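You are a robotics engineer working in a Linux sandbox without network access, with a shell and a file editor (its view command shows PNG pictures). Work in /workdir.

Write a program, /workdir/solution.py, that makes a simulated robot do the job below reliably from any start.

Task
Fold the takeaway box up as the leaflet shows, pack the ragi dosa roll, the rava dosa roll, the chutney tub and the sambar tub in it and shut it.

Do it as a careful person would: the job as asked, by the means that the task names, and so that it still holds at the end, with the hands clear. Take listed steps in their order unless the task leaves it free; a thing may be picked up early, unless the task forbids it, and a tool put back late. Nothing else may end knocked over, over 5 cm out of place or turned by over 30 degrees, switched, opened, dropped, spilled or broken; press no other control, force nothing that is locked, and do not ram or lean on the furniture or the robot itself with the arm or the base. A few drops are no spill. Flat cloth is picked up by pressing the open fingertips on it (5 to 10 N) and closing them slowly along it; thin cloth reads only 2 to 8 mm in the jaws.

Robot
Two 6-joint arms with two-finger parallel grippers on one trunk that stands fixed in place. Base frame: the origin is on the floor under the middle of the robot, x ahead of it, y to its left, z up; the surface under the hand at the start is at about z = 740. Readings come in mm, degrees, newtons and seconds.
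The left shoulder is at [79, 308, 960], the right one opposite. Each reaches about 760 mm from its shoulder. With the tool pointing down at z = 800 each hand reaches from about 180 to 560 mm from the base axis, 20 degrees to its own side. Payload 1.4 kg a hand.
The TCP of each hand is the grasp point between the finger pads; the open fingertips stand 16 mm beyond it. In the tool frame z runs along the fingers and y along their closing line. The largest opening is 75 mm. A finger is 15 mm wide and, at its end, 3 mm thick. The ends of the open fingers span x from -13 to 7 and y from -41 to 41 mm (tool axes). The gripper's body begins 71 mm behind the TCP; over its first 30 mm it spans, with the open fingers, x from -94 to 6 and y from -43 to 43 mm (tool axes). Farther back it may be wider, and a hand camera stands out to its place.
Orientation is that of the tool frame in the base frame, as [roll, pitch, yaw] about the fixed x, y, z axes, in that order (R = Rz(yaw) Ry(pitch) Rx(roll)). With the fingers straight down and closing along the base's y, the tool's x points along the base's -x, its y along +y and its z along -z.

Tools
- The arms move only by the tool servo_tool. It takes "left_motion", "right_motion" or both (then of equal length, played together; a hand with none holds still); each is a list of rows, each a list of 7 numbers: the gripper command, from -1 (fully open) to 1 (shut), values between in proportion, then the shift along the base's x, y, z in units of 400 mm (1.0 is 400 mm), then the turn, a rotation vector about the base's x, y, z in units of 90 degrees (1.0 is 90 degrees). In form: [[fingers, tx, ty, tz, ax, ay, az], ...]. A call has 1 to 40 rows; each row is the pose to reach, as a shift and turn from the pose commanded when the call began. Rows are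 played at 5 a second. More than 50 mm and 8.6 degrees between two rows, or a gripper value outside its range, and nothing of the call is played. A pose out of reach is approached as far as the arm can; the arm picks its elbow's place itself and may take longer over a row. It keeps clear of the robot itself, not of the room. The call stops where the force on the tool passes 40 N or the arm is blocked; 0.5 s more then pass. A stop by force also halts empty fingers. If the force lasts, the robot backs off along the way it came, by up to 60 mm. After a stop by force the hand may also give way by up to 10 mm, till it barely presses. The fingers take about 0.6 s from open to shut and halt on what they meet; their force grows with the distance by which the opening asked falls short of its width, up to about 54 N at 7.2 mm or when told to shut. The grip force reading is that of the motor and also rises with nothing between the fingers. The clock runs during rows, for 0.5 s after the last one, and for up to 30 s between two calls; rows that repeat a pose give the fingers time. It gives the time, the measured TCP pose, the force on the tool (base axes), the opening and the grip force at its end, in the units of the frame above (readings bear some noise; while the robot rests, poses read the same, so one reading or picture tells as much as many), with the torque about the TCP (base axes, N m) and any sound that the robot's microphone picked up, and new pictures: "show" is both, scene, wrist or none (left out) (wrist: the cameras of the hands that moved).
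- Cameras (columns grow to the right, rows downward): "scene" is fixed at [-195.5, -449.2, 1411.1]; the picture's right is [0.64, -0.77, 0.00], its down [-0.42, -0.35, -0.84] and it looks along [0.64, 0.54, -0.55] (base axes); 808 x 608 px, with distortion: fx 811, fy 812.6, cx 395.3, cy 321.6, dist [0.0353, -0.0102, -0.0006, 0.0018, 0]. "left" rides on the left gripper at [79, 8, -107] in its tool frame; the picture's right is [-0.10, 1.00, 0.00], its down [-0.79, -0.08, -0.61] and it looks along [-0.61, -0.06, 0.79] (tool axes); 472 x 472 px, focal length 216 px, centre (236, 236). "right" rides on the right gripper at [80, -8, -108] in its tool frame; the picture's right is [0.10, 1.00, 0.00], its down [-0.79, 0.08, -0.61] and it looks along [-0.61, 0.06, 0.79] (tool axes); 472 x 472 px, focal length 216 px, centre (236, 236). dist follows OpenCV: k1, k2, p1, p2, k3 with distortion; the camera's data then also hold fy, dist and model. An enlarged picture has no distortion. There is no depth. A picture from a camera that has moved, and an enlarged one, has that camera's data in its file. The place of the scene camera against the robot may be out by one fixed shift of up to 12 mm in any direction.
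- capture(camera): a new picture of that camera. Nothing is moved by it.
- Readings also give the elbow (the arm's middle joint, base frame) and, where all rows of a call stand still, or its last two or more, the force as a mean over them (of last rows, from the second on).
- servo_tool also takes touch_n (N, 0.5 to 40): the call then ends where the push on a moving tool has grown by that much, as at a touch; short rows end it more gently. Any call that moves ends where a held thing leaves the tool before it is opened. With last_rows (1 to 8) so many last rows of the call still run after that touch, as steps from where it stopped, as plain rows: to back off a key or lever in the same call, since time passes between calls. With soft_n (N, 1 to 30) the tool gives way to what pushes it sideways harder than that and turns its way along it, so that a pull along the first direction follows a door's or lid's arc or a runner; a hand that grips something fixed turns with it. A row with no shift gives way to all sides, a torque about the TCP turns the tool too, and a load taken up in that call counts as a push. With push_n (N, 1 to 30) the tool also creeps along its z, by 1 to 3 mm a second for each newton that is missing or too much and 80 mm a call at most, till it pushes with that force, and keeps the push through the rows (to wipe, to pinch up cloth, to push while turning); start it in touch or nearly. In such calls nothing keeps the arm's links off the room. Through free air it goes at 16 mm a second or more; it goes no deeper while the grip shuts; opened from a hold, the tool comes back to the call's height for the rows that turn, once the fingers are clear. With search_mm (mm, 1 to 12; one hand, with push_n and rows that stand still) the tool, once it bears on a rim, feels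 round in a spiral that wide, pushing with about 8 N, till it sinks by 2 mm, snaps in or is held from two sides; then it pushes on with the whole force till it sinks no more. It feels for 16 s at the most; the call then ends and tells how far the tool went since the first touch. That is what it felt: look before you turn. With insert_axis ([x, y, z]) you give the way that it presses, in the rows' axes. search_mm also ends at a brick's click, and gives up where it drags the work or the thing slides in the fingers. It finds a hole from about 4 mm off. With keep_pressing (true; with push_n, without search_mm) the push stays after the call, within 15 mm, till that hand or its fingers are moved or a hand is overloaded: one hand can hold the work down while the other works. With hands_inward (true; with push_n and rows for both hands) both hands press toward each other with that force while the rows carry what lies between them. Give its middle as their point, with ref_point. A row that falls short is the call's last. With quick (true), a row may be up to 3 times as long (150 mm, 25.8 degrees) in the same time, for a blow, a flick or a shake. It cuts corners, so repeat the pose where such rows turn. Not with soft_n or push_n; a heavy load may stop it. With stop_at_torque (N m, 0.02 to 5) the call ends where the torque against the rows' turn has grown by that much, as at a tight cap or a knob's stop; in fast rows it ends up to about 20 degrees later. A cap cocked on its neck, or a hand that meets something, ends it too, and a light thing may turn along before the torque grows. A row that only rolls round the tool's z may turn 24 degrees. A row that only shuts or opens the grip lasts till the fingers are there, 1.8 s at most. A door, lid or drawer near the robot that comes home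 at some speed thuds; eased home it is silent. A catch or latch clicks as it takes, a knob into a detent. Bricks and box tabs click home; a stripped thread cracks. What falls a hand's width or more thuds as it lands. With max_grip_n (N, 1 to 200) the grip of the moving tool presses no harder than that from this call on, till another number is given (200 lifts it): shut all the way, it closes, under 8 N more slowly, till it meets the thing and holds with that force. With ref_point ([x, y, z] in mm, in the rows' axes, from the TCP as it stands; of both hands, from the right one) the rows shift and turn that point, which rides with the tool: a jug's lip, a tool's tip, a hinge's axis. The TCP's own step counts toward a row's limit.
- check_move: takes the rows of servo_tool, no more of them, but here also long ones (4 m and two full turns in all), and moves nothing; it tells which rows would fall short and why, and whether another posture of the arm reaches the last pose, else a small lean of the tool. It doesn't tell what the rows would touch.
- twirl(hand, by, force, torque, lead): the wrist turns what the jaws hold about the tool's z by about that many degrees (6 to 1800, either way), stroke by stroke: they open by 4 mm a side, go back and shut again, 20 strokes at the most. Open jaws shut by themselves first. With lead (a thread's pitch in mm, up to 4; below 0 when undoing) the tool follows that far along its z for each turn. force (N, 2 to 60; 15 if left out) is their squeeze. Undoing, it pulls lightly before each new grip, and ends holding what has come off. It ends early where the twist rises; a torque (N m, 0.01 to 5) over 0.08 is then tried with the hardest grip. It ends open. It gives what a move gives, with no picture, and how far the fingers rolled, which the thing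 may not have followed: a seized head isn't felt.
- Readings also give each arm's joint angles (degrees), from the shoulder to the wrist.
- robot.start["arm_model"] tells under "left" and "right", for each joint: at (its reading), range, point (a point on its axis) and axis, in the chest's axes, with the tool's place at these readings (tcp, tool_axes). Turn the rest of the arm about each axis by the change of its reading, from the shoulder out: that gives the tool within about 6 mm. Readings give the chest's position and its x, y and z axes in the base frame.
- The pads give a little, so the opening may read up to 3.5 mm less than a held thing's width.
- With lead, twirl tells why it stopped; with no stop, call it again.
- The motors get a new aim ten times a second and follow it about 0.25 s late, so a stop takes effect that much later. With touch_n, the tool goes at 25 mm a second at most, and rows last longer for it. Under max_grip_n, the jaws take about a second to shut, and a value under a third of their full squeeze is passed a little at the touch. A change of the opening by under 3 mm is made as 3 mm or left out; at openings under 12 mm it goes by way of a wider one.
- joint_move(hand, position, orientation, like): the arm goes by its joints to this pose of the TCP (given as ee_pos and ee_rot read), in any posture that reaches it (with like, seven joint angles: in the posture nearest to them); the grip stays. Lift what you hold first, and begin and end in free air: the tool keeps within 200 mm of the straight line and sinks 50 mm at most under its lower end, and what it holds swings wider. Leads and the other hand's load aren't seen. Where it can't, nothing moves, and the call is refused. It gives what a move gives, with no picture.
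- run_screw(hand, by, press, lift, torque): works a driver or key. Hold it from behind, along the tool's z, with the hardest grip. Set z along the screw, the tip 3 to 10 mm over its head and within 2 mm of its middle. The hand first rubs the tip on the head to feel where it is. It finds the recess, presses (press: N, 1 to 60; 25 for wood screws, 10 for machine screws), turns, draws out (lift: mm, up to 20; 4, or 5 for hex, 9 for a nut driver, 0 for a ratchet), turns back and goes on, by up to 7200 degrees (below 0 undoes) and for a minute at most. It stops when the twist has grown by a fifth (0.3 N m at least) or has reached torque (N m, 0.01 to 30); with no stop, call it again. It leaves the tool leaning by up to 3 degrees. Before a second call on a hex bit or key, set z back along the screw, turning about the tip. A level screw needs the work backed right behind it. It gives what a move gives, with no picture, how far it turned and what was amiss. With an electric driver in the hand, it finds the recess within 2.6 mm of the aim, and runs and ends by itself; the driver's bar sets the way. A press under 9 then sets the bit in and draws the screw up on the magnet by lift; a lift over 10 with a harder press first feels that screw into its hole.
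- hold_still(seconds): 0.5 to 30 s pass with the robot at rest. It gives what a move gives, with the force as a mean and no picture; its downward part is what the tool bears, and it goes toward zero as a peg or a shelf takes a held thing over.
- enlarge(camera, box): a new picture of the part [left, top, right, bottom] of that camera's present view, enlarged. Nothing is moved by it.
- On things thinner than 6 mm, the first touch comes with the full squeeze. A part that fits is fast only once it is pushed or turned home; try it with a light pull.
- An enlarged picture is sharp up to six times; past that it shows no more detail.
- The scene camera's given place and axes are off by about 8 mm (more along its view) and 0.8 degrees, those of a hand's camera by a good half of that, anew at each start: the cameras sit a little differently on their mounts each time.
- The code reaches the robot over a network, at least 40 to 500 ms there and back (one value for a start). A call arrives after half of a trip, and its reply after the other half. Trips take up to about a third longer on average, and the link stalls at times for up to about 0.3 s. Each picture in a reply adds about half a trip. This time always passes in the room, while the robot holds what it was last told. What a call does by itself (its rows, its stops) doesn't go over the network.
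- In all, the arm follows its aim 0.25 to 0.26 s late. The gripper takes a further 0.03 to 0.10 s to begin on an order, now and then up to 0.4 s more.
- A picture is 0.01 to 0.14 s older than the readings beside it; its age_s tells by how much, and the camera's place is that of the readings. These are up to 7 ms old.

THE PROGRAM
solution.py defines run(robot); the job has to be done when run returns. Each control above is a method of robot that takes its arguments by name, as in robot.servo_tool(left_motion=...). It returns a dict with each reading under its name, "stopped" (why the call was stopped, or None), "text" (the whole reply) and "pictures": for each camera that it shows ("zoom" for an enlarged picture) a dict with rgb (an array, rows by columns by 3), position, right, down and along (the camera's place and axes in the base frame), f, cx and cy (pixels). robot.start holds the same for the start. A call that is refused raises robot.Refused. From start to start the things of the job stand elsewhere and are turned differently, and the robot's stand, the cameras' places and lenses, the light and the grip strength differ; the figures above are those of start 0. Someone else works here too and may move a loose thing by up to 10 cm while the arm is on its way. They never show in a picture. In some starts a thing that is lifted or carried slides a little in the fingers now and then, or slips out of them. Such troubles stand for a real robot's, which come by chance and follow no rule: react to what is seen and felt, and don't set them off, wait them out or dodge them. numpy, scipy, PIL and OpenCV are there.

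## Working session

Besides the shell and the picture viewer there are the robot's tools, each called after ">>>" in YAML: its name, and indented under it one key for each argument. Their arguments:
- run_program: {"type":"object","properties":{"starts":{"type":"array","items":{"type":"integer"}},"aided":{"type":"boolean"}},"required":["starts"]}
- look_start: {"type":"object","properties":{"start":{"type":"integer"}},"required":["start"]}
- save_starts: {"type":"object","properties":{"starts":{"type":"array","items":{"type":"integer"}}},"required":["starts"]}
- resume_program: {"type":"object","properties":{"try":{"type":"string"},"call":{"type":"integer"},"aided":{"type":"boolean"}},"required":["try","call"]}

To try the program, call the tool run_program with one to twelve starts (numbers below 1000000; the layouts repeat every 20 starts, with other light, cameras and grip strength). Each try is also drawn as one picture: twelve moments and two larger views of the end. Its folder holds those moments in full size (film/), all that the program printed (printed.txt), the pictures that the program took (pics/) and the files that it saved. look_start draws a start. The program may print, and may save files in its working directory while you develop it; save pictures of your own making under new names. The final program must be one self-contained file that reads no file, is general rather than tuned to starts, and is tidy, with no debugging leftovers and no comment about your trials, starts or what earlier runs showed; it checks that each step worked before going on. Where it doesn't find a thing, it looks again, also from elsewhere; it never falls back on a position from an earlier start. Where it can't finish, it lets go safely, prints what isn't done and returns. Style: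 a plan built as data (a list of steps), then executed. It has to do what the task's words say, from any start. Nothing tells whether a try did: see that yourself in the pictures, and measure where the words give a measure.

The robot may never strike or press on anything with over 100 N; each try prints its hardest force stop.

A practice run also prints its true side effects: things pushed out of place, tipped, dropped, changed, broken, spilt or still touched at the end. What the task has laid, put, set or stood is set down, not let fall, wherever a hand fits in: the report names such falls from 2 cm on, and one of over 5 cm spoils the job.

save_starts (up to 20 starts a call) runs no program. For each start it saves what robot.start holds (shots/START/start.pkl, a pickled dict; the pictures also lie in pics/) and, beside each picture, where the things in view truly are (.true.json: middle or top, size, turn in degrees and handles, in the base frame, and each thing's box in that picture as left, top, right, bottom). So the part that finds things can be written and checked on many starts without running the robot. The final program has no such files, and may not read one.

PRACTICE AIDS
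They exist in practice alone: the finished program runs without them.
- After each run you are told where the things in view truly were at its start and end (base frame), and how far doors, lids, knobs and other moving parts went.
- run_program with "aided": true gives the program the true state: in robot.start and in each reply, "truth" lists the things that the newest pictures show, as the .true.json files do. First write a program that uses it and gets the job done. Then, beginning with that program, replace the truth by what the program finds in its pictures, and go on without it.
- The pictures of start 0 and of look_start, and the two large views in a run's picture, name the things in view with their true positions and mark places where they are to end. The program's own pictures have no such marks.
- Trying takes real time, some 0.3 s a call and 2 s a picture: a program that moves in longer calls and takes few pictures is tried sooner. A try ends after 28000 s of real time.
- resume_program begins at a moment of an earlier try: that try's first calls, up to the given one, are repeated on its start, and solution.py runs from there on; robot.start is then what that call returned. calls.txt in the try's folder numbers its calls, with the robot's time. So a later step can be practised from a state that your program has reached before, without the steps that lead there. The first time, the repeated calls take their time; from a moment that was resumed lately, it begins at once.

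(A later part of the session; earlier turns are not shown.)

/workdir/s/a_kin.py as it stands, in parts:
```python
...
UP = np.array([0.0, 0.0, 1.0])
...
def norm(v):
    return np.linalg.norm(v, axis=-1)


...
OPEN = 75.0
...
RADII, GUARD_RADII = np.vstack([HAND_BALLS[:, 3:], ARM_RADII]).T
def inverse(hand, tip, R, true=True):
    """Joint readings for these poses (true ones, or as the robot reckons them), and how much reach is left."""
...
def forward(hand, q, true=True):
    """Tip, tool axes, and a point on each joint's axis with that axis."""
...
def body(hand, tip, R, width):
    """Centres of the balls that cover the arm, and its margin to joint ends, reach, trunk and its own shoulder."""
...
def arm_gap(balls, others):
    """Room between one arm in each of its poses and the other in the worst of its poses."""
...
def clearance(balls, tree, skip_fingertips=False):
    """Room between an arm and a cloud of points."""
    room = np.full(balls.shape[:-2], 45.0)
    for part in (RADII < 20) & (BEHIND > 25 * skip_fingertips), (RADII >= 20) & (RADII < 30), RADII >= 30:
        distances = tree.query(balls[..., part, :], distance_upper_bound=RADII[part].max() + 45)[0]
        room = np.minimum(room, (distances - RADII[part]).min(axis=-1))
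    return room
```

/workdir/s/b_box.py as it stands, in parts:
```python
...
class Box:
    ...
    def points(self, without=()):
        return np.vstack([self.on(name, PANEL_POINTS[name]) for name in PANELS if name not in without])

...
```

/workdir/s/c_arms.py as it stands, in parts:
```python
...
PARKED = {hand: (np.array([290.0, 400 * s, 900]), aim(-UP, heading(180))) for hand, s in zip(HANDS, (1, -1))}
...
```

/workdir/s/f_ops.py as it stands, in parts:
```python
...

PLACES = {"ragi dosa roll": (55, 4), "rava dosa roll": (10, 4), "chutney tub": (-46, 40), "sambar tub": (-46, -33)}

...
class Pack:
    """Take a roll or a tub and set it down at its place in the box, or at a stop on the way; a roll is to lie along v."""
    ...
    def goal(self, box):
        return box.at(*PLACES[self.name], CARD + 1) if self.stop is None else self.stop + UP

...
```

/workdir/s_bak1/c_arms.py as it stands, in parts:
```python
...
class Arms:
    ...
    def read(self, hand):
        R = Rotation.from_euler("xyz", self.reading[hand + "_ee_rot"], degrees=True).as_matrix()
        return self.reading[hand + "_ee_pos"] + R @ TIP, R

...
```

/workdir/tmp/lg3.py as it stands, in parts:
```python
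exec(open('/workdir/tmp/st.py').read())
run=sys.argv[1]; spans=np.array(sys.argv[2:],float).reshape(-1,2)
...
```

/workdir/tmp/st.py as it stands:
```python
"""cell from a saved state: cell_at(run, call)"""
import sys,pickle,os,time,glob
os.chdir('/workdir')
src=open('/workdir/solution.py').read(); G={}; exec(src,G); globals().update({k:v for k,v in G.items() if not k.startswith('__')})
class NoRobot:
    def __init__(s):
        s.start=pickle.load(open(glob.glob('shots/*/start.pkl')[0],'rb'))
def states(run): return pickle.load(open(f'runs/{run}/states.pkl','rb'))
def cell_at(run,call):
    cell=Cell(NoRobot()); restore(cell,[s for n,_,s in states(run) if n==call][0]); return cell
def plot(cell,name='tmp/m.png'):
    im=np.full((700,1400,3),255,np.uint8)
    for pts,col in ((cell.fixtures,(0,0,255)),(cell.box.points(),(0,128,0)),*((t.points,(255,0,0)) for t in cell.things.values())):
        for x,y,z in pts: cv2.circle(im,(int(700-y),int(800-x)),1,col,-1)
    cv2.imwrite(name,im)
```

```bash
cd /workdir
cat > tmp/t155.py <<'E'
exec(open('/workdir/tmp/st.py').read())
cell=cell_at('106_start155',705)
L=pickle.load(open('runs/106_start155/log.pkl','rb'))
w=Pack(cell,cell.box,'rava dosa roll'); print(w.margin,w.hand,w.pick,w.put_axes)
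hand=w.hand
tip=w.goal(cell.box)+w.put_axes@w.pick[1].T@(w.pick[0]-w.thing.foot)
a=inverse(hand,w.pick[0]+UP*40,w.pick[1])[0]; b=inverse(hand,tip+UP*70,w.put_axes)[0]
print(np.degrees(a),np.degrees(b))
load=(w.thing.points[::3]-w.pick[0])@w.pick[1]
tree=cell.tree(cell.box); level=cell.level
other=body('left',*PARKED['left'],OPEN)[0]
q=np.linspace(a,b,25)
tips,axes=forward(hand,q)[:2]
balls,margin=body(hand,tips,axes,28)
held=tips[:,None]+load@np.swapaxes(axes,1,2)
print(np.c_[tips,margin*4,clearance(balls,tree),(balls[...,2]-RADII).min(axis=-1)-level,tree.query(held)[0].min(axis=-1)-4,held[...,2].min(axis=-1)-level])
print({n:t.foot for n,t in cell.things.items()})
plot(cell)
E
python3 tmp/t155.py
```

```text
28.889998395512947 right (array([ 511.2, -481.8,  754.2]), array([[-0.6,  0.8, -0. ],
       [ 0.7,  0.6, -0.3],
       [-0.2, -0.2, -1. ]])) [[-1.   0.2  0.2]
 [ 0.1  1.  -0.2]
 [-0.2 -0.2 -1. ]]
[-18.3  63.2  47.   66.8 -18.3  32.6] [ 49.   47.7  69.   67.9 -18.2  59.5]
[[ 511.2 -481.8  794.2   85.8   21.7   50.7   11.    44. ]
 [ 517.4 -458.1  795.6   90.6   29.6   52.1   12.5   45.3]
 [ 522.3 -434.3  797.    95.5   32.1   53.5   15.1   46.6]
 [ 525.9 -410.4  798.4  100.5   39.9   54.8   26.    47.9]
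 [ 528.3 -386.5  799.7  105.7   45.    56.2   41.8   49.2]
 [ 529.5 -362.6  801.1  111.    45.    57.6   56.5   50.5]
 [ 529.4 -338.8  802.4  116.4   45.    58.9   71.4   51.8]
 [ 528.2 -315.2  803.7  121.9   40.2   60.2   78.2   53.1]
 [ 525.7 -291.9  805.1  127.6   36.8   61.6   64.2   54.4]
 [ 522.  -268.8  806.4  133.4   39.3   62.9   57.9   55.7]
 [ 517.2 -246.   807.6  139.3   40.5   64.2   54.3   57. ]
 [ 511.2 -223.7  808.9  145.3   25.2   65.4   56.4   58.2]
 [ 504.2 -201.9  810.2  151.5    5.5   66.7   52.7   59.5]
 [ 496.1 -180.6  811.4  157.7   -7.4   68.    31.7   60.7]
 [ 486.9 -159.8  812.7  164.1   -9.1   69.2   11.4   62. ]
 [ 476.7 -139.7  813.9  164.    -5.4   70.4   -0.6   63.2]
 [ 465.6 -120.3  815.1  163.7  -22.6   71.6   -1.    64.5]
 [ 453.6 -101.5  816.3  163.3  -28.6   72.8   -1.5   65.7]
 [ 440.8  -83.6  817.5  162.9  -23.9   74.    -2.5   66.9]
 [ 427.1  -66.4  818.7  162.5  -23.6   75.1   -0.8   68.1]
 [ 412.6  -50.1  819.8  162.1  -19.7   76.3   -1.    69.3]
 [ 397.4  -34.7  820.9  161.7  -25.1   77.4    2.2   70.5]
 [ 381.6  -20.2  822.1  161.3  -10.1   78.5   20.3   71.7]
 [ 365.1   -6.6  823.2  160.9   11.2   79.6   20.7   72.8]
 [ 348.1    6.   824.2  160.5   35.1   80.7   27.9   74. ]]
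{'platter': array([ 480.1, -496.1,  740. ]), 'rava dosa roll': array([ 511.3, -481.3,  744. ]), 'chutney tub': array([414.8, 360. , 740. ]), 'sambar tub': array([633.8, 366.4, 740. ])}
```

```bash
cd /workdir; cat >> tmp/t155.py <<'E'
for rows,r in L:
    if 1345<r['t']<1360: print(round(r['t']),[(h,len(w_),w_[-1][0].round(),np.degrees(inverse(h,*w_[-1][:2])[0])) for h,w_ in rows.items()])
start=[inverse(hand,*rows[hand][-1][:2])[0] for rows,r in L if 1349<r['t']<1352][0]
goal=b
def room(q):
    tips, axes = forward(hand, q)[:2]
    balls, margin = body(hand, tips, axes, 28)
    free = np.minimum(clearance(balls, tree), (balls[..., 2] - RADII).min(axis=-1) - level)
    held = tips[:, None] + load @ np.swapaxes(axes, 1, 2)
    free = np.minimum(free, np.minimum(tree.query(held)[0] - 4, held[..., 2] - level).min(axis=-1))
    return np.stack([margin * 4, arm_gap(balls, other) * 2, free], axis=-1)
def line(stops, count):
    return np.concatenate([np.linspace(a, b, count) for a, b in zip(stops, stops[1:])])
print(room(np.array([start,goal])))
random = np.random.default_rng(0)
routes = [[start, goal]]
for spread_ in (0.1, 0.2, 0.35, 0.6):
    for shares in [(0.5,), (0.25,), (0.75,), (0.2, 0.8)] * 15:
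        detour = random.normal(0, spread_, 6) + spread_ * np.array([0, -0.7, -0.4, 0, 0, 0])
        routes.append([start, *(start + (goal - start) * k + detour for k in shares), goal])
t=time.time()
print(np.sort([room(line(r,25)).min() for r in routes])[::-1][:20],time.time()-t)
E
python3 tmp/t155.py | tail -16
```

```text
 [ 381.6  -20.2  822.1  161.3  -10.1   78.5   20.3   71.7]
 [ 365.1   -6.6  823.2  160.9   11.2   79.6   20.7   72.8]
 [ 348.1    6.   824.2  160.5   35.1   80.7   27.9   74. ]]
{'platter': array([ 480.1, -496.1,  740. ]), 'rava dosa roll': array([ 511.3, -481.3,  744. ]), 'chutney tub': array([414.8, 360. , 740. ]), 'sambar tub': array([633.8, 366.4, 740. ])}
1346 [('right', 3, array([ 508., -485.,  754.]), array([-18.8,  65.4,  51.7,  60. , -18.3,  33.7]))]
1349 [('right', 5, array([ 508., -485.,  754.]), array([-18.8,  65.4,  51.7,  60. , -18.3,  33.7]))]
1349 [('right', 8, array([ 508., -485.,  754.]), array([-18.8,  65.4,  51.7,  60. , -18.3,  33.7]))]
1350 [('right', 4, array([ 508., -485.,  794.]), array([-18.8,  62.9,  47.5,  66.8, -18.3,  33.7]))]
1354 [('right', 1, array([ 508., -485.,  824.]), array([-18.8,  62.1,  42.2,  72.9, -18.3,  33.7]))]
1355 [('right', 4, array([ 508., -485.,  766.]), array([-18.8,  64.5,  50.8,  61.9, -18.3,  33.7]))]
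1356 [('right', 4, array([ 508., -485.,  754.]), array([-18.8,  65.4,  51.7,  60. , -18.3,  33.7]))]
1358 [('right', 5, array([ 508., -485.,  754.]), array([-18.8,  65.4,  51.7,  60. , -18.3,  33.7]))]
1360 [('right', 5, array([ 508., -485.,  824.]), array([-18.8,  62.1,  42.2,  72.9, -18.3,  33.7]))]
[[  88.7 1166.6   11.2]
 [ 160.5  385.7   27.9]]
[11.2  6.3  2.1  0.8 -0.2 -0.4 -0.5 -0.9 -1.  -1.5 -1.5 -1.8 -1.9 -2.1 -2.2 -2.2 -2.6 -3.2 -3.9 -4.1] 2.9105024337768555
```

```bash
cd /workdir; cat runs/106_start140/printed.txt; grep -n "arrange front" runs/106_start140/detail.txt | head -3; awk '/arrange front wall/{n++} n>=1&&n<=3' runs/106_start140/detail.txt | sed -E 's/(lbe|rbe)=[0-9()-]+ ?//g' | cut -c1-170 | grep -v spot | head -120
```

```text
154s rs 91 (90) | 252s ls 91 (90) | 310s rfe 87 (90) | 365s lbe 74 (74) | 417s lfe 6 (5) | 476s lfe 87 (89) | 524s lbe 77 (77) | 580s lbe 81 (81) | 668s lbe 92 (93) | 745s rbe 44 (44) | 818s rbe 91 (89) | front wall: stopped in row 2 (right hand): the force on the tool passed its limit at 40 N (the readings are from after the stop); the commanded pose is now the measured one
948s fw 51 (52) | 1061s fw 23 (27) | 1178s fw 24 (29) | 1314s fw 29 (31) | 1428s fw 27 (31) | front wall: stopped in row 1 (left hand): the force on the tool passed its limit at 42 N (the readings are from after the stop); the commanded pose is now the measured one
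1536s fw 33 (36) | 1650s fw 26 (28) | 1767s fw 29 (31) | Stopped, as it did not come out as it should. Not done: roll the front wall over the ears; raise the back wall and the lid; fold the lid's wings; fold the lid's flap; pack the ragi dosa roll; pack the rava dosa roll; pack the chutney tub; pack the sambar tub; lower the lid, wings inside; shut the lid, flap inside
171:[413 t=818] arrange front wall [391.5  20.4 150.5] 14 [350.  20. 160.]
219:[499 t=948] arrange front wall [357.8  20.2 159.1] 14 [350.  20. 160.]
284:[581 t=1061] arrange front wall [356.6  18.  159.6] 14 None
[413 t=818] arrange front wall [391.5  20.4 150.5] 14 [350.  20. 160.]
[415 t=824] confirm [389.  21. 150.] [-0.8 -3.8 -0.7] [0.79] [ 0.1 -0.3  0.   0.2 -0.1 -1. ] iw=3(-0) rs=93 rfe=87 ls=91 llw=-4 lfe=84 
[423 t=837] confirm [358.  18. 160.] [ 1.1 -4.2 -0.8] [0.77] [ 0.8 -0.  -0.2 -0.7  0.2 -1.5] rs=92(88) rfe=87 ls=91 llw=-4(0) lfe=84 
[424 t=838]    lane -138,25 F2,-2 lfe=87 rfe=89 rs=88
[425 t=840]    lane -138,19 F2,-1 lfe=87 rfe=89 rs=88
[426 t=840]    lane -139,17 F2,-1 lfe=87 rfe=89 rs=88
[427 t=842]    lane -139,16 F2,-1 lfe=87 rfe=89 rs=88
[428 t=843]    lane -139,14 F2,-2 lfe=87 rfe=89 rs=88
[429 t=844]    lane -139,13 F3,-2 lfe=87 rfe=89 rs=88
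[430 t=845]    lane -138,11 F2,-2 lfe=87 rfe=89 rs=88
[431 t=846]    lane -138,8 F2,-2 lfe=87 rfe=89 rs=88
[432 t=847]    lane -138,5 F1,-1 lfe=87 ls=90 rfe=89 rs=88
[433 t=848]    lane -138,4 F2,-1 lfe=87 ls=90 rfe=89 rs=88
[434 t=849]    lane -138,3 F2,-2 lfe=87 ls=90 rfe=89 rs=88
[435 t=850]    lane -138,3 F3,-4 lfe=87 ls=90 rfe=89 rs=88
[436 t=851]    lane -138,4 F4,-5 lfe=87 ls=90 rfe=89 rs=88
[437 t=852]    lane -137,8 F1,1 lfe=87 ls=90 rfe=89 rs=88
[439 t=856] confirm [353.  20. 159.] [-4.1 -2.3 -2.1] [0.8] [ 0.2 -0.2  0.1  0.5 -0.2 -2.3] rs=93(88) rfe=87 ls=91 llw=-4 lfe=84 
[443 t=862]    lane -99,6 F1,2 lfe=87 ls=90 rfe=89 rs=81
[448 t=871] confirm [355.  14. 159.] [-0.5 -4.7 -1.4] [0.6] [-0.6  0.2  0.  -0.2  0.5 -2.6] rs=93(88) rfe=87 ls=91 llw=-4 lfe=84 
[452 t=877]    lane -101,11 F6,1 fw=6 iw=6 lfe=87 ls=90 rfe=89 rs=88 wt=7
[453 t=879]    lane -87,22 F8,0 fw=11 iw=12 lfe=87 ls=90 rfe=89 rs=88 wt=12
[454 t=880]    lane -67,23 F5,1 fw=13 iw=16 lfe=87 ls=90 rfe=89 rs=88 wt=23
[455 t=881]    lane -60,16 F4,2 fw=14 iw=17 lfe=87 ls=90 rfe=89 rs=88 wt=25
[456 t=882]    lane -54,13 F7,0 fw=17 iw=16 lfe=87 ls=90 rfe=89 rs=88 wt=26
[457 t=883]    lane -43,16 F7,1 fw=28 iw=12 lfe=87 ls=90 rfe=89 rs=88 wt=20
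[458 t=884]    lane -35,27 F5,2 fw=43 iw=8 lfe=87 ls=90 rfe=89 rs=88 wt=12
[459 t=885]    lane -27,34 F3,4 fw=56 iw=7 lfe=87 ls=90 rfe=89 rs=88 wt=11
[460 t=886]    lane -22,39 F3,5 fw=65 iw=7 lfe=88 ls=90 rfe=89 rs=88 wt=11
[461 t=887]    lane -11,46 F4,4 fw=81 iw=7 lfe=89 ls=90 rfe=89 rs=88 wt=11
[462 t=888]    lane -8,48 F4,3 fw=85 iw=7 lfe=89 ls=90 rfe=89 rs=88 wt=11
[463 t=889]    lane -9,62 F3,3 fw=84 iw=6 lfe=89 ls=90 rfe=89 rs=88 wt=11
[464 t=890]    lane -1,80 F2,2 fw=88 iw=6 lfe=90 ls=90 rfe=90 rs=88 wt=11
[465 t=891]    lane 10,84 F3,-0 fw=90 iw=10 lfe=90 ls=90 rfe=90 rs=88 wt=16
[466 t=892]    lane 19,79 F4,-2 fw=90 iw=16 lfe=90 ls=90 rfe=90 rs=88 wt=27
[467 t=893]    lane 28,68 F4,-3 fw=90 iw=18 lfe=90 ls=90 rfe=90 rs=88 wt=50
[468 t=894]    lane 34,58 F2,-2 fw=90 iw=18 lfe=90 ls=90 rfe=90 rs=88 wt=72
[469 t=895]    lane 34,49 F2,-4 fw=90 iw=17 lfe=90 ls=90 rfe=90 rs=89 wt=87
[470 t=896]    lane 33,38 F-1,-3 fw=90 iw=22 lfe=90 ls=90 rfe=91 rs=90 wt=98
[471 t=897]    lane -1,22 F4,-3 fw=90 iw=34 lfe=90 ls=90 rfe=91 rs=90 wt=98
[472 t=898]    lane -1,21 F4,-3 fw=90 iw=45 lfe=90 ls=90 rfe=90 rs=90 wt=98
[474 t=901]    lane -2,16 F5,-2 fw=90 iw=53 lfe=90 ls=90 rfe=90 rs=90 wt=98
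[475 t=902]    lane -1,13 F5,-4 fw=90 iw=55 lfe=90 ls=90 rfe=90 rs=90 wt=98
[476 t=903]    lane -1,13 F5,-4 fw=90 iw=55 lfe=90 ls=90 rfe=90 rs=90 wt=98
[477 t=904]    lane -1,13 F4,-3 fw=90 iw=66 lfe=90 ls=90 rfe=90 rs=90 wt=94
[478 t=905]    lane -1,13 F3,-3 fw=90 iw=93 lfe=90 ls=90 rfe=90 rs=90 wt=75
[499 t=948] survey [358.  20. 159.] [ 0.8 -5.8 -0.9] [0.83, 0.86, 0.84, 0.88] fw=51 wt=46(57) iw=68(57) rs=93 rfe=87 ls=91 llw=-3(0) lfe=85 
[499 t=948] 948s fw 51 (52)
[499 t=948] arrange front wall [357.8  20.2 159.1] 14 [350.  20. 160.]
[501 t=955] confirm [354.  22. 159.] [-3.4 -3.8 -1.1] [0.79] [ 0.1 -0.1  0.   0.4 -0.2 -1.8] fw=51 wt=46(57) iw=68(57) rs=93(90) rfe=87 ls=91 llw=-3 lfe=85(89) 
[509 t=968] confirm [355.  13. 160.] [-0.6 -7.9 -0.6] [0.71] [ 0.4  0.1 -0.1 -0.5  0.6 -3.7] fw=51 wt=46(57) iw=67(57) rs=93(90) rfe=87 ls=91 llw=-3(0) lfe=85(89) 
[510 t=969]    lane -134,29 F2,-2 fw=52 iw=57 lfe=89 ls=90 rfe=89 rs=90 wt=57
[511 t=970]    lane -134,23 F1,-1 fw=52 iw=57 lfe=89 ls=90 rfe=89 rs=90 wt=57
[512 t=972]    lane -135,21 F1,-1 fw=52 iw=57 lfe=89 ls=90 rfe=89 rs=90 wt=57
[513 t=972]    lane -135,19 F1,-1 fw=52 iw=57 lfe=89 ls=90 rfe=89 rs=90 wt=57
[514 t=974]    lane -134,17 F1,-1 fw=52 iw=57 lfe=89 ls=90 rfe=89 rs=90 wt=57
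[515 t=974]    lane -134,14 F1,-1 fw=52 iw=57 lfe=89 ls=90 rfe=89 rs=90 wt=57
[516 t=976]    lane -134,12 F0,-1 fw=52 iw=57 lfe=89 ls=90 rfe=89 rs=90 wt=57
[517 t=977]    lane -134,10 F1,-1 fw=52 iw=57 lfe=89 ls=90 rfe=89 rs=90 wt=57
[518 t=978]    lane -134,7 F0,-0 fw=52 iw=57 lfe=89 ls=90 rfe=89 rs=90 wt=57
[519 t=979]    lane -134,6 F1,-1 fw=52 iw=57 lfe=89 ls=90 rfe=89 rs=90 wt=57
[520 t=980]    lane -135,4 F1,-1 fw=52 iw=57 lfe=89 ls=90 rfe=89 rs=90 wt=57
[521 t=981]    lane -134,2 F1,-1 fw=52 iw=57 lfe=89 ls=90 rfe=89 rs=90 wt=57
[522 t=982]    lane -134,2 F1,-2 fw=52 iw=57 lfe=89 ls=90 rfe=89 rs=90 wt=57
[523 t=983]    lane -134,2 F2,-3 fw=52 iw=57 lfe=89 ls=90 rfe=89 rs=90 wt=57
[524 t=984]    lane -133,2 F3,-4 fw=52 iw=57 lfe=89 ls=90 rfe=89 rs=90 wt=57
[525 t=985]    lane -133,10 F-1,1 fw=52 iw=57 lfe=89 ls=90 rfe=89 rs=90 wt=57
[527 t=988] confirm [355.  16. 160.] [-0.8 -5.4 -1.3] [0.8] [-0.5 -0.3  0.   0.  -0.2 -0.3] fw=51 wt=46(57) iw=67(57) rs=93(90) rfe=87 ls=91 llw=-3 lfe=85(89) 
[531 t=995]    lane -84,9 F-1,2 fw=52 iw=57 lfe=89 ls=90 rfe=89 rs=90 wt=57
[532 t=996]    lane -75,22 F-1,2 fw=52 iw=57 lfe=89 ls=90 rfe=89 rs=90 wt=57
[533 t=997]    lane -66,24 F-1,2 fw=52 iw=57 lfe=89 ls=90 rfe=89 rs=90 wt=57
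[534 t=998]    lane -55,21 F0,1 fw=52 iw=57 lfe=89 ls=90 rfe=89 rs=90 wt=57
[535 t=999]    lane -45,18 F-1,2 fw=52 iw=57 lfe=89 ls=90 rfe=89 rs=90 wt=57
[536 t=1000]    lane -36,21 F-1,2 fw=52 iw=57 lfe=89 ls=90 rfe=89 rs=90 wt=57
[537 t=1001]    lane -30,31 F-1,3 fw=53 iw=57 lfe=89 ls=90 rfe=89 rs=90 wt=57
[538 t=1002]    lane -24,39 F0,3 fw=66 iw=56 lfe=89 ls=90 rfe=89 rs=90 wt=57
[539 t=1003]    lane -16,43 F1,2 fw=77 iw=56 lfe=89 ls=90 rfe=89 rs=90 wt=57
[540 t=1004]    lane -9,46 F1,2 fw=86 iw=56 lfe=89 ls=90 rfe=89 rs=90 wt=57
[541 t=1004]    lane -6,49 F2,2 fw=90 iw=56 lfe=90 ls=90 rfe=90 rs=90 wt=57
[542 t=1006]    lane -6,63 F-0,4 fw=52 iw=56 lfe=89 ls=90 rfe=90 rs=90 wt=57
[543 t=1006]    lane 2,82 F-1,2 fw=52 iw=56 lfe=89 ls=90 rfe=90 rs=90 wt=57
[544 t=1008]    lane 11,85 F1,-1 fw=52 iw=56 lfe=89 ls=90 rfe=90 rs=90 wt=57
[545 t=1009]    lane 16,80 F5,-5 fw=51 iw=50 lfe=89 ls=90 rfe=90 rs=90 wt=69
[546 t=1010]    lane 8,60 F14,-9 fw=31 iw=26 lfe=86 ls=91 rfe=86 rs=91 wt=97
[547 t=1011]    lane 19,44 F6,-2 fw=12 iw=73 lfe=94 ls=91 rfe=94 rs=91 wt=90
[548 t=1012]    lane 34,45 F2,-0 fw=20 iw=82 lfe=98 ls=90 rfe=99 rs=90 wt=84
[549 t=1013]    lane 34,39 F0,-1 fw=20 iw=85 lfe=98 ls=90 rfe=98 rs=90 wt=82
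[550 t=1015]    lane 13,21 F-1,1 fw=24 iw=70 lfe=94 ls=89 rfe=94 rs=89 wt=67
[551 t=1016]    lane 15,20 F-0,-0 fw=27 iw=56 lfe=89 ls=89 rfe=90 rs=89 wt=57
[552 t=1017]    lane 15,15 F-0,-1 fw=27 iw=56 lfe=89 ls=89 rfe=90 rs=89 wt=57
[553 t=1018]    lane 16,11 F-0,-2 fw=27 iw=56 lfe=89 ls=89 rfe=90 rs=89 wt=57
[554 t=1019]    lane 16,11 F-0,-2 fw=27 iw=56 lfe=89 ls=89 rfe=90 rs=89 wt=57
[555 t=1020]    lane 14,11 F-0,-0 fw=27 iw=56 lfe=89 ls=89 rfe=90 rs=89 wt=57
[556 t=1021]    lane 13,11 F-0,1 fw=27 iw=56 lfe=89 ls=89 rfe=90 rs=89 wt=57
[557 t=1022]    lane 14,11 F-1,1 fw=27 iw=56 lfe=89 ls=89 rfe=90 rs=89 wt=57
[558 t=1024]    lane 14,11 F-1,1 fw=27 iw=56 lfe=89 ls=89 rfe=90 rs=89 wt=57
[559 t=1025]    lane 13,2 F-0,-6 fw=27 iw=56 lfe=89 ls=89 rfe=90 rs=89 wt=57
[560 t=1026]    lane 13,2 F-0,-8 fw=27 iw=56 lfe=89 ls=89 rfe=90 rs=89 wt=57
[561 t=1028]    lane 13,2 F-0,-9 fw=27 iw=56 lfe=89 ls=89 rfe=90 rs=89 wt=57
[562 t=1029]    lane 13,2 F-0,-11 fw=27 iw=56 lfe=89 ls=89 rfe=90 rs=89 wt=57
[563 t=1030]    lane 14,8 F-0,4 fw=27 iw=56 lfe=89 ls=89 rfe=90 rs=89 wt=57
[564 t=1031]    lane 5,12 F-0,1 fw=25 iw=55 lfe=89 ls=89 rfe=90 rs=89 wt=55
[565 t=1032]    lane 5,73 F-0,3 fw=27 iw=55 lfe=89 ls=89 rfe=90 rs=89 wt=55
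[566 t=1034]    lane 15,72 F-0,3 fw=27 iw=55 lfe=89 ls=89 rfe=90 rs=89 wt=55
[567 t=1035]    lane 14,57 F-0,-2 fw=27 iw=55 lfe=89 ls=89 rfe=90 rs=89 wt=55
[568 t=1036]    lane 14,53 F-0,-1 fw=27 iw=55 lfe=89 ls=89 rfe=90 rs=89 wt=55
[569 t=1038]    lane 14,47 F-0,-4 fw=27 iw=55 lfe=89 ls=89 rfe=90 rs=89 wt=55
[570 t=1039]    lane 14,36 F-0,-2 fw=27 iw=55 lfe=89 ls=89 rfe=90 rs=89 wt=55
[571 t=1040]    lane 14,60 F-0,2 fw=27 iw=55 lfe=89 ls=89 rfe=90 rs=89 wt=55
[572 t=1042]    lane 15,99 F-0,2 fw=27 iw=55 lfe=89 ls=89 rfe=90 rs=89 wt=55
[572 t=1042] clicks 0
[581 t=1061] survey [357.  18. 160.] [ 0.6 -4.  -1.4] [0.8, 0.84] fw=23(27) wt=56 iw=57 rs=91 rfe=89 ls=90 llw=-3(0) lfe=90 
[581 t=1061] 1061s fw 23 (27)
[581 t=1061] arrange front wall [356.6  18.  159.6] 14 None
[583 t=1066] confirm [355.  11. 160.] [ -0.5 -11.   -0.6] [0.77] [ 0.2  0.1 -0.   0.1  0.6 -4.9] fw=23(27) wt=56 iw=57 rs=91 rfe=89 ls=90 llw=-3(0) lfe=90 
[584 t=1067]    lane -137,28 F3,-2 fw=27 iw=55 lfe=89 ls=89 rfe=90 rs=89 wt=55
[585 t=1068]    lane -136,22 F2,-2 fw=27 iw=55 lfe=89 ls=89 rfe=90 rs=89 wt=55
[586 t=1069]    lane -136,20 F2,-2 fw=27 iw=55 lfe=89 ls=89 rfe=90 rs=89 wt=55
[587 t=1070]    lane -137,18 F2,-2 fw=27 iw=55 lfe=89 ls=89 rfe=90 rs=89 wt=55
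[588 t=1071]    lane -137,17 F3,-2 fw=27 iw=55 lfe=89 ls=89 rfe=90 rs=89 wt=55
```

```bash
cd /workdir; python3 - <<'E'
import pickle,numpy as np
np.set_printoptions(precision=0,suppress=True)
L=pickle.load(open('/workdir/runs/106_start140/log.pkl','rb'))
for rows,r in L:
    if 894<r['t']<916:
        h='right'
        T={t['name'].replace('takeaway box ',''):t.get('now') for t in r['truth']}
        print(round(r['t'],1),list(rows),len(rows.get(h,[])),rows[h][-1][0] if h in rows else None,rows[h][-1][2] if h in rows else None,r['right_ee_pos'],'w',r['right_width'],'g',r['right_finger_force'],'F',r['right_wrist_force'],(r['stopped'] or '')[:60],r.get('heard'),[T.get(n) for n in ('front wall','wall top','inner wall')])
E
cat tmp/fronts.py; python3 tmp/fronts.py 2>/dev/null | tail -50
```

```text
894.8 ['left'] 0 None None [321.4, -13.0, 760.4] w 0.0 g 41.4 F [-1.1, -4.5, 24.5]  None [90.5, 86.8, 16.8]
895.9 ['left'] 0 None None [321.4, -13.0, 760.4] w 0.0 g 40.7 F [-1.4, -4.4, 24.6]  None [90.5, 97.9, 21.9]
897.3 ['left'] 0 None None [321.4, -13.0, 760.4] w 0.0 g 41.2 F [-1.4, -4.8, 25.4]  None [90.5, 98.1, 34.3]
898.5 ['left'] 0 None None [321.4, -13.0, 760.4] w 0.0 g 41.5 F [-0.8, -4.2, 24.1]  None [90.5, 98.0, 44.6]
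900.8 ['left'] 0 None None [322.5, -10.3, 763.4] w 0.0 g 40.6 F [-1.6, -1.7, 4.5]  None [90.5, 97.8, 52.7]
900.8 ['left'] 0 None None [322.5, -10.3, 763.4] w 0.0 g 40.6 F [-1.6, -1.7, 4.5]  None [90.5, 97.8, 52.7]
901.8 ['left'] 0 None None [322.4, -10.3, 763.3] w 0.0 g 40.9 F [0.1, -2.4, 4.6]  None [90.5, 97.6, 54.8]
902.9 ['left'] 0 None None [322.4, -10.4, 763.3] w 0.0 g 41.2 F [-0.2, -2.9, 6.1]  None [90.5, 97.5, 54.8]
904.1 ['left'] 0 None None [322.3, -10.6, 763.3] w 0.0 g 41.2 F [-1.2, -3.0, 6.4]  None [89.9, 93.5, 66.3]
905.3 ['left'] 0 None None [322.2, -10.8, 763.3] w 0.0 g 41.1 F [-0.8, -2.9, 7.4]  None [90.5, 75.1, 93.2]
906.2 ['left'] 0 None None [325.5, -8.3, 765.6] w 9.9 g 0.2 F [-2.1, -0.7, 1.4] stopped in row 2 (right hand): the force on the tool passed  None [90.0, 69.4, 110.7]
907.9 ['left'] 0 None None [323.3, -9.3, 764.6] w 0.0 g 0.1 F [-0.2, -0.4, 1.0]  None [87.4, 70.4, 81.3]
909.7 ['left'] 0 None None [323.1, -9.3, 765.1] w 0.0 g 0.1 F [-0.8, -1.2, 2.9]  None [52.1, 56.7, 56.7]
911.5 ['right'] 6 [325. -10. 748.] 0.0 [334.6, 14.5, 786.5] w 0.0 g 0.1 F [1.2, 1.2, -1.4]  None [52.1, 56.7, 56.7]
913.3 ['right'] 6 [315. -28. 820.] 0.0 [325.7, -4.3, 858.0] w 0.0 g 0.0 F [-0.5, -0.8, -2.4]  None [52.1, 56.7, 56.7]
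915.8 ['left'] 0 None None [325.8, -4.2, 858.1] w 0.0 g 0.1 F [0.6, 0.4, -1.9]  None [52.1, 56.7, 56.7]
import sys,re,glob
for f in sys.argv[1:]:
    L=open(f+'/detail.txt').read().split('\n'); cur=None
    for l in L:
        m=re.search(r'arrange front wall (\[.*?\]) (\S+) (.*)',l)
        if m: cur=[f[-2:]]; n=0; continue
        if cur is None: continue
        m=re.search(r'lane (-?\d+),(-?\d+) F(-?\d+),(-?\d+)',l)
        if m:
            n+=1
            if -125<int(m.group(1))<-15 and int(m.group(2))<60 and len(cur)<13: cur.append('%s,%s/%s,%s'%m.groups())
        if 'confirm' in l: cur.append('<%s>'%' '.join('%.0f'%float(x) for x in re.findall(r'\[([^]]*)\]',l)[2].split()[:2]))
        m=re.search(r'\d+s fw (-?\d+)',l)
        if m: print('OK ' if int(m.group(1))>80 else 'BAD',*cur); cur=None
```

```bash
cd /workdir; cat > tmp/replays.py <<'E'
import pickle,numpy as np,glob,sys
np.set_printoptions(precision=0,suppress=True)
for f in sorted(glob.glob('/workdir/runs/106_*/log.pkl')+glob.glob('/workdir/runs/086_*/log.pkl')):
    L=pickle.load(open(f,'rb'))
    for i in range(2,len(L)):
        rows,r=L[i]
        if L[i-1][1]['t']==r['t'] and L[i-2][1]['t']!=r['t'] or r['stopped'] and L[i-1][1]['t']!=r['t']:
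            p=L[i-2 if not r['stopped'] else i-1][1]
            o=[h for h in ('left','right') if h not in rows]
            if o and np.linalg.norm(p[o[0]+'_wrist_force'])>9:
                h=o[0]
                print(f[14:26],round(r['t']),list(rows),len(L[i][0][list(rows)[0]]),'w',p[list(rows)[0]+'_width'],r[list(rows)[0]+'_width'],h,p[h+'_wrist_force'],'->',r[h+'_wrist_force'],np.subtract(r[h+'_ee_pos'],p[h+'_ee_pos']).round(1),(r['stopped'] or '')[:60])
E
python3 tmp/replays.py
```

```text
086_start100 787 ['left'] 3 w 34.3 30.1 right [-2.7, -5.9, 24.5] -> [-2.0, -3.3, 5.5] [1. 2. 2.] 
086_start104 854 ['left'] 3 w 34.7 30.8 right [0.3, -3.0, 21.6] -> [-1.4, -2.1, 5.1] [2. 2. 3.] 
086_start104 1346 ['right'] 12 w 47.6 15.7 left [-1.2, -1.8, 22.0] -> [-0.2, -1.9, 5.8] [ 3. -3.  3.] 
086_start112 705 ['left'] 3 w 36.3 29.3 right [1.6, -1.9, 21.5] -> [-2.0, -2.0, 4.4] [1. 2. 4.] 
086_start115 674 ['left'] 4 w 43.1 36.3 right [0.2, -3.2, 18.0] -> [0.2, -1.2, 4.8] [1. 1. 3.] 
086_start115 963 ['left'] 13 w 47.9 16.0 right [1.8, 0.7, 16.3] -> [-1.2, -0.1, 4.7] [2. 1. 2.] 
086_start118 763 ['left'] 3 w 34.1 30.1 right [0.2, -2.9, 21.8] -> [0.3, -1.4, 3.4] [2. 3. 3.] 
086_start118 1116 ['left'] 13 w 47.7 15.8 right [-1.2, -0.7, 18.5] -> [-0.7, -0.6, 2.9] [3. 5. 6.] 
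086_start122 715 ['left'] 3 w 36.1 29.8 right [-2.8, -2.7, 23.5] -> [-1.9, -0.9, 4.8] [4. 2. 3.] 
086_start122 1099 ['left'] 14 w 47.7 15.7 right [-1.6, 0.2, 21.9] -> [-1.6, -0.8, 5.1] [2. 2. 2.] 
086_start123 655 ['left'] 3 w 36.3 29.9 right [-0.6, -3.3, 19.3] -> [-2.7, -3.5, 2.9] [-0.  2.  4.] 
086_start127 852 ['left'] 3 w 36.4 30.2 right [1.1, -3.6, 24.6] -> [-0.8, -2.0, 6.2] [2. 2. 3.] 
086_start129 771 ['left'] 3 w 36.1 30.8 right [0.3, -3.9, 22.4] -> [-2.2, -2.4, 3.2] [0. 3. 5.] 
086_start129 1147 ['right'] 13 w 47.5 15.6 left [-0.4, 1.1, 24.6] -> [1.1, -1.4, 8.1] [ 3. -3.  4.] 
086_start133 697 ['left'] 3 w 34.6 30.0 right [0.3, -1.6, 19.8] -> [-0.3, -0.1, 3.0] [2. 3. 2.] 
086_start137 770 ['right'] 2 w 31.6 29.2 left [0.6, 3.9, 20.4] -> [-1.4, 2.8, 4.5] [ 1. -2.  4.] 
086_start139 618 ['left'] 3 w 43.8 43.8 right [-0.1, -4.4, 20.8] -> [-0.5, -1.5, 3.7] [1. 1. 3.] stopped in row 2 (left hand): the force on the tool passed i
086_start139 771 ['left'] 3 w 36.0 29.7 right [-0.2, -1.2, 20.3] -> [-0.6, -1.8, 4.7] [1. 3. 3.] 
086_start139 1030 ['left'] 3 w 14.1 0.9 right [1.0, -3.3, 24.5] -> [-3.8, -4.0, 4.8] [2. 4. 4.] stopped in row 2 (right hand): the force on the tool passed 
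106_start140 901 ['left'] 2 w 31.3 30.1 right [-0.8, -4.2, 24.1] -> [-1.6, -1.7, 4.5] [1. 3. 3.] 
106_start140 1494 ['left'] 1 w 51.5 52.1 right [-1.3, -5.6, 25.0] -> [-0.4, -1.7, 4.1] [1. 4. 4.] stopped in row 1 (left hand): the force on the tool passed i
106_start141 702 ['left'] 4 w 43.0 35.5 right [1.5, -1.9, 19.7] -> [-1.9, -1.8, 5.0] [2. 1. 3.] 
106_start143 647 ['left'] 4 w 43.0 33.5 right [0.6, -3.7, 22.6] -> [-2.0, -3.0, 4.2] [1. 3. 4.] 
106_start145 708 ['left'] 3 w 35.0 29.8 right [0.1, -3.8, 22.6] -> [-1.1, -1.6, 5.7] [1. 2. 3.] 
106_start146 977 ['left'] 3 w 36.3 29.3 right [1.9, -2.6, 22.8] -> [1.4, -1.0, 5.9] [2. 2. 5.] 
106_start148 738 ['right'] 3 w 35.6 30.1 left [1.1, 4.2, 25.0] -> [-0.7, 2.3, 4.9] [ 1. -2.  4.] 
106_start150 1031 ['left'] 12 w 47.7 15.6 right [-2.3, -0.2, 22.6] -> [-0.2, 2.0, 5.8] [2. 3. 3.] 
106_start151 879 ['left'] 3 w 34.2 30.8 right [0.3, -4.3, 22.9] -> [-1.5, -2.7, 5.7] [2. 1. 3.] 
106_start151 1312 ['left'] 14 w 48.0 16.0 right [-1.8, -5.7, 21.0] -> [0.4, -1.6, 2.5] [3. 4. 6.] 
106_start154 646 ['left'] 3 w 36.0 29.5 right [0.3, -3.2, 22.0] -> [-0.1, -1.6, 4.2] [2. 2. 3.] 
106_start154 1501 ['left'] 17 w 11.3 0.0 right [7.0, -2.1, 12.5] -> [-0.4, -0.4, 1.0] [-3. 13.  2.] 
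106_start155 715 ['left'] 3 w 35.3 29.6 right [-0.4, -2.6, 22.7] -> [-1.4, -1.7, 6.1] [2. 1. 3.] 
106_start156 791 ['left'] 3 w 34.4 31.0 right [-0.8, -3.9, 21.5] -> [0.9, -0.2, 4.1] [-0.  2.  4.] 
106_start156 1238 ['left'] 13 w 48.0 16.1 right [-0.9, -3.4, 20.7] -> [0.5, -1.7, 3.1] [3. 5. 6.] 
106_start159 685 ['left'] 3 w 34.3 31.0 right [0.4, -2.5, 20.8] -> [0.1, -1.6, 3.4] [2. 2. 3.] 
```

```bash
cd /workdir; cat > tmp/stops.py <<'E'
import pickle,numpy as np,glob,sys
np.set_printoptions(precision=0,suppress=True)
for f in sorted(sum((glob.glob(f'/workdir/runs/{b}_*/log.pkl') for b in sys.argv[1:]),[])):
    L=pickle.load(open(f,'rb')); S=pickle.load(open(f.replace('log','states'),'rb'))
    D=open(f.replace('log.pkl','detail.txt')).read().split('\n')
    for i in range(2,len(L)):
        rows,r=L[i]
        if r['stopped'] and 'left the tool' not in r['stopped'] and L[i-1][1]['t']!=r['t']:
            p=L[i-1][1]
            what=[l for l in D if 'arrange' in l and float(l.split('t=')[1].split(']')[0])<=r['t']][-1].split('arrange ')[1][:14]
            h='left' if 'left hand' in r['stopped'] else 'right'
            print(f[14:26],round(r['t']),what,[k[0] for k in rows],len(rows[list(rows)[0]]),'w',[(p[k+'_width'],rows[k][-1][2]) for k in rows],'z',round(p[h+'_ee_pos'][2]),round(r[h+'_ee_pos'][2]),p[h+'_wrist_force'],r['stopped'][11:30],r['stopped'][73:80])
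E
python3 tmp/stops.py 083 084 085 086 106
```

```text
083_start63/ 361 right side [36 ['l', 'r'] 3 w [(75.0, 75.0), (0.0, 0)] z 755 763 [7.8, -5.5, 25.1] row 3 (right hand): 40 N (t
084_start62/ 60 right side [37 ['r'] 10 w [(0.0, 0)] z 758 759 [-3.3, -2.0, 15.4] row 8 (right hand): 40 N (t
084_start87/ 660 front wall [39 ['l'] 3 w [(0.0, 0)] z 758 760 [-0.7, -0.5, 0.0] row 3 (left hand):  0 N (th
085_start100 775 front wall [35 ['l'] 4 w [(0.0, 0)] z 754 757 [0.7, 0.3, -0.1] row 4 (left hand):  0 N (th
085_start100 1422 lid [359.    1 ['l', 'r'] 3 w [(51.1, 52), (52.4, 52)] z 892 896 [6.0, 20.1, 25.6] row 2 (left hand):  5 N (th
085_start100 1501 lid [286.8 197 ['l', 'r'] 4 w [(51.5, 52), (52.4, 52)] z 894 894 [2.4, 13.5, 22.6] row 4 (left hand):  6 N (th
085_start104 878 back wall [389 ['l'] 10 w [(43.7, 0)] z 825 810 [1.6, 0.7, -0.6] row 7 (left hand):  4 N (th
085_start107 738 front wall [38 ['l'] 3 w [(0.0, 0)] z 759 761 [1.7, 0.8, -1.0] row 3 (left hand):  0 N (th
085_start107 1090 left lid wing  ['r'] 8 w [(0.0, 0)] z 772 768 [-2.1, -1.6, 3.1] row 8 (right hand): 43 N (t
085_start112 96 right side [40 ['r'] 15 w [(0.0, 0)] z 854 831 [-5.1, -3.1, 1.9] row 2 (right hand): 40 N (t
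085_start112 199 right side [40 ['r'] 15 w [(0.0, 0)] z 852 809 [-4.9, -1.6, 1.0] row 1 (right hand): 40 N (t
085_start117 744 front wall [39 ['r'] 4 w [(0.0, 0)] z 746 748 [3.2, -0.7, -1.5] row 4 (right hand): 40 N (t
085_start117 809 front wall [39 ['r'] 4 w [(0.0, 0)] z 746 750 [1.3, 0.3, -2.8] row 4 (right hand): 40 N (t
086_start112 1592 lid [359.7   1 ['r'] 7 w [(0.0, 0)] z 846 783 [-9.9, -4.4, -0.3] row 5 (right hand): 40 N (t
086_start139 618 front wall [38 ['l'] 3 w [(43.8, 36)] z 796 802 [0.2, 14.5, 33.7] row 2 (left hand):  6 N (th
086_start139 1030 front wall [37 ['l'] 3 w [(14.1, 0)] z 754 758 [1.0, -3.3, 24.5] row 2 (right hand): 40 N (t
106_start140 906 front wall [39 ['l'] 3 w [(17.1, 0)] z 763 766 [-0.8, -2.9, 7.4] row 2 (right hand): 40 N (t
106_start140 1494 front wall [35 ['l'] 1 w [(51.5, 50)] z 808 806 [6.1, 11.9, 32.6] row 1 (left hand):  2 N (th
106_start151 65 left side [305 ['l'] 10 w [(0.0, 0)] z 760 761 [-1.6, 1.5, 12.1] row 7 (left hand):  0 N (th
106_start151 110 left side [322 ['l'] 8 w [(0.0, 0)] z 759 760 [1.7, -4.7, 10.3] row 8 (left hand):  0 N (th
106_start156 166 right side [39 ['l', 'r'] 2 w [(25.7, 25), (0.0, 0)] z 773 771 [-4.3, 5.4, 31.4] row 2 (left hand):  2 N (th
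106_start159 106 right side [39 ['l', 'r'] 3 w [(74.6, 75.0), (0.0, 0)] z 748 756 [3.5, -5.4, 24.7] row 3 (right hand): 40 N (t
```

```bash
cd /workdir; cat > tmp/flaps.py <<'E'
import pickle,numpy as np,glob,sys,re
np.set_printoptions(precision=0,suppress=True)
for f in sorted(sum((glob.glob(f'/workdir/runs/{b}_*/log.pkl') for b in sys.argv[1:]),[])):
    L=pickle.load(open(f,'rb'))
    D=open(f.replace('log.pkl','detail.txt')).read().split('\n')
    T=lambda l: float(l.split('t=')[1].split(']')[0])
    for i,l in enumerate(D):
        if '] lid flap ' in l:
            t0=T(l); end=[x for x in D[i:] if re.search(r'\] \d+s ',x)][0]; t1=T(end)
            S=[r for rows,r in L if t0-0.6<=r['t']<=t1]
            h='left' if 'flap right' in l else 'right'
            B=[t for r in S for t in r['truth'] if t['name']=='takeaway box']
            sv=[x for x in D[i:] if 'survey' in x][0]
            print(f[14:26],'hold',round(S[0][h+'_wrist_force'][2]),round(S[1][h+'_wrist_force'][2]),'moved',np.subtract(B[-1]['centre'],B[0]['centre']),B[-1]['yaw']-B[0]['yaw'],'maxtilt',max(b['tilt'] for b in B),re.findall(r' (?:bw|l|lf)=\S+',sv))
E
python3 tmp/flaps.py 085 086 106
```

```text
085_start100 hold 14 14 moved [1. 1. 0.] 0.0 maxtilt 0 [' bw=45', ' l=36', ' lf=67']
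085_start101 hold 6 6 moved [1. 0. 0.] 0.0 maxtilt 0 [' bw=41', ' l=32', ' lf=69']
085_start104 hold 22 21 moved [0. 0. 0.] 0.0 maxtilt 0 [' bw=42', ' l=30', ' lf=70']
085_start105 hold 21 21 moved [1. 0. 0.] 0.0 maxtilt 0 [' bw=47', ' l=42', ' lf=52']
085_start105 hold 18 16 moved [-2. -1. -1.] 0.0 maxtilt 1 [' bw=43', ' l=41', ' lf=62']
085_start106 hold 23 22 moved [0. 0. 0.] 0.0 maxtilt 0 [' bw=43', ' l=41', ' lf=51']
085_start106 hold 27 27 moved [-5. -1. -2.] -1.0 maxtilt 2 [' bw=41', ' l=39', ' lf=60']
085_start106 hold 23 22 moved [0. 0. 0.] 0.0 maxtilt 0 [' bw=38', ' l=40', ' lf=64']
085_start107 hold 21 20 moved [ 0. -1.  0.] 0.0 maxtilt 0 [' bw=41', ' l=34', ' lf=67']
085_start110 hold 20 19 moved [0. 0. 0.] 0.0 maxtilt 0 [' bw=45', ' l=41', ' lf=64']
085_start114 hold 20 19 moved [0. 1. 0.] 0.0 maxtilt 0 [' bw=43', ' l=30', ' lf=67']
085_start115 hold 6 7 moved [1. 0. 0.] -1.0 maxtilt 0 [' bw=34', ' l=16(12)', ' lf=68']
085_start117 hold 15 14 moved [1. 1. 0.] 0.0 maxtilt 0 [' bw=40', ' l=40', ' lf=64']
085_start118 hold 22 22 moved [0. 0. 0.] 0.0 maxtilt 0 [' bw=39(44)', ' l=51(45)', ' lf=35']
086_start100 hold 26 26 moved [1. 0. 0.] 0.0 maxtilt 0 [' bw=44', ' l=37', ' lf=61']
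086_start104 hold 6 6 moved [1. 0. 0.] 1.0 maxtilt 0 [' bw=47', ' l=36', ' lf=58']
086_start104 hold 24 23 moved [ 15. -62.   0.] 10.0 maxtilt 15 [' bw=41', ' l=38', ' lf=62']
086_start112 hold 23 22 moved [ 0. -1.  0.] 0.0 maxtilt 0 [' bw=46', ' l=38', ' lf=58']
086_start112 hold 28 27 moved [-4.  0. -1.] 0.0 maxtilt 1 [' bw=43', ' l=36', ' lf=63']
086_start115 hold 3 4 moved [1. 1. 0.] 0.0 maxtilt 0 [' bw=41', ' l=33', ' lf=66']
086_start118 hold 3 3 moved [2. 1. 0.] -1.0 maxtilt 0 [' bw=46', ' l=40', ' lf=56']
086_start118 hold 27 26 moved [-2. -1. -1.] 1.0 maxtilt 1 [' bw=45', ' l=35', ' lf=64(61)']
086_start122 hold 6 5 moved [ 1. -1.  0.] -1.0 maxtilt 0 [' bw=45', ' l=36', ' lf=66']
086_start123 hold 25 25 moved [1. 0. 0.] 1.0 maxtilt 1 [' bw=41', ' l=37', ' lf=58']
086_start123 hold 21 21 moved [0. 0. 0.] 0.0 maxtilt 0 [' bw=38', ' l=36', ' lf=62']
086_start127 hold 20 21 moved [0. 0. 0.] 0.0 maxtilt 0 [' bw=44', ' l=41', ' lf=61']
086_start129 hold 8 7 moved [1. 0. 0.] 0.0 maxtilt 0 [' bw=45', ' l=38', ' lf=62']
086_start133 hold 19 20 moved [ 0.  0. -1.] 0.0 maxtilt 0 [' bw=42', ' l=38', ' lf=66']
086_start137 hold 19 18 moved [1. 0. 0.] 0.0 maxtilt 0 [' bw=46', ' l=38', ' lf=63']
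106_start141 hold 17 18 moved [ 0. -1. -1.] 0.0 maxtilt 0 [' bw=45', ' l=41', ' lf=56']
106_start141 hold 22 22 moved [1. 0. 0.] 0.0 maxtilt 0 [' bw=41', ' l=38', ' lf=67']
106_start143 hold 23 22 moved [ 0. -1.  0.] 0.0 maxtilt 0 [' bw=45', ' l=38', ' lf=62']
106_start145 hold 24 23 moved [1. 0. 0.] 0.0 maxtilt 0 [' bw=46', ' l=37', ' lf=59']
106_start145 hold 29 28 moved [-5.  1. -2.] -1.0 maxtilt 2 [' bw=42', ' l=35', ' lf=68(64)']
106_start146 hold 18 18 moved [0. 0. 0.] 0.0 maxtilt 0 [' bw=40', ' l=39', ' lf=58']
106_start146 hold 16 15 moved [ 0. -1.  0.] 0.0 maxtilt 0 [' bw=34', ' l=41', ' lf=62']
106_start148 hold 27 27 moved [1. 0. 0.] 0.0 maxtilt 0 [' bw=47', ' l=40', ' lf=55']
106_start148 hold 22 24 moved [-1.  1. -1.] 0.0 maxtilt 0 [' bw=46', ' l=38', ' lf=63']
106_start150 hold 7 6 moved [0. 0. 0.] 0.0 maxtilt 0 [' bw=45', ' l=37', ' lf=61']
106_start151 hold 3 3 moved [ 1.  1. -1.] -1.0 maxtilt 0 [' bw=46', ' l=40', ' lf=57']
106_start151 hold 24 23 moved [0. 0. 0.] 0.0 maxtilt 0 [' bw=41', ' l=39', ' lf=64']
106_start154 hold 22 22 moved [0. 1. 0.] 0.0 maxtilt 0 [' bw=44', ' l=38', ' lf=59']
106_start154 hold 26 26 moved [-6.  1. -3.] 0.0 maxtilt 2 [' bw=42', ' l=35', ' lf=67']
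106_start155 hold 24 24 moved [0. 0. 0.] 0.0 maxtilt 0 [' bw=47', ' l=37', ' lf=60']
106_start156 hold 3 2 moved [ 2.  1. -1.] 0.0 maxtilt 0 [' bw=44', ' l=41', ' lf=58']
106_start156 hold 16 17 moved [0. 0. 0.] 0.0 maxtilt 0 [' bw=39', ' l=39', ' lf=68']
106_start159 hold 22 22 moved [0. 0. 0.] 0.0 maxtilt 0 [' bw=44', ' l=37', ' lf=63']
```

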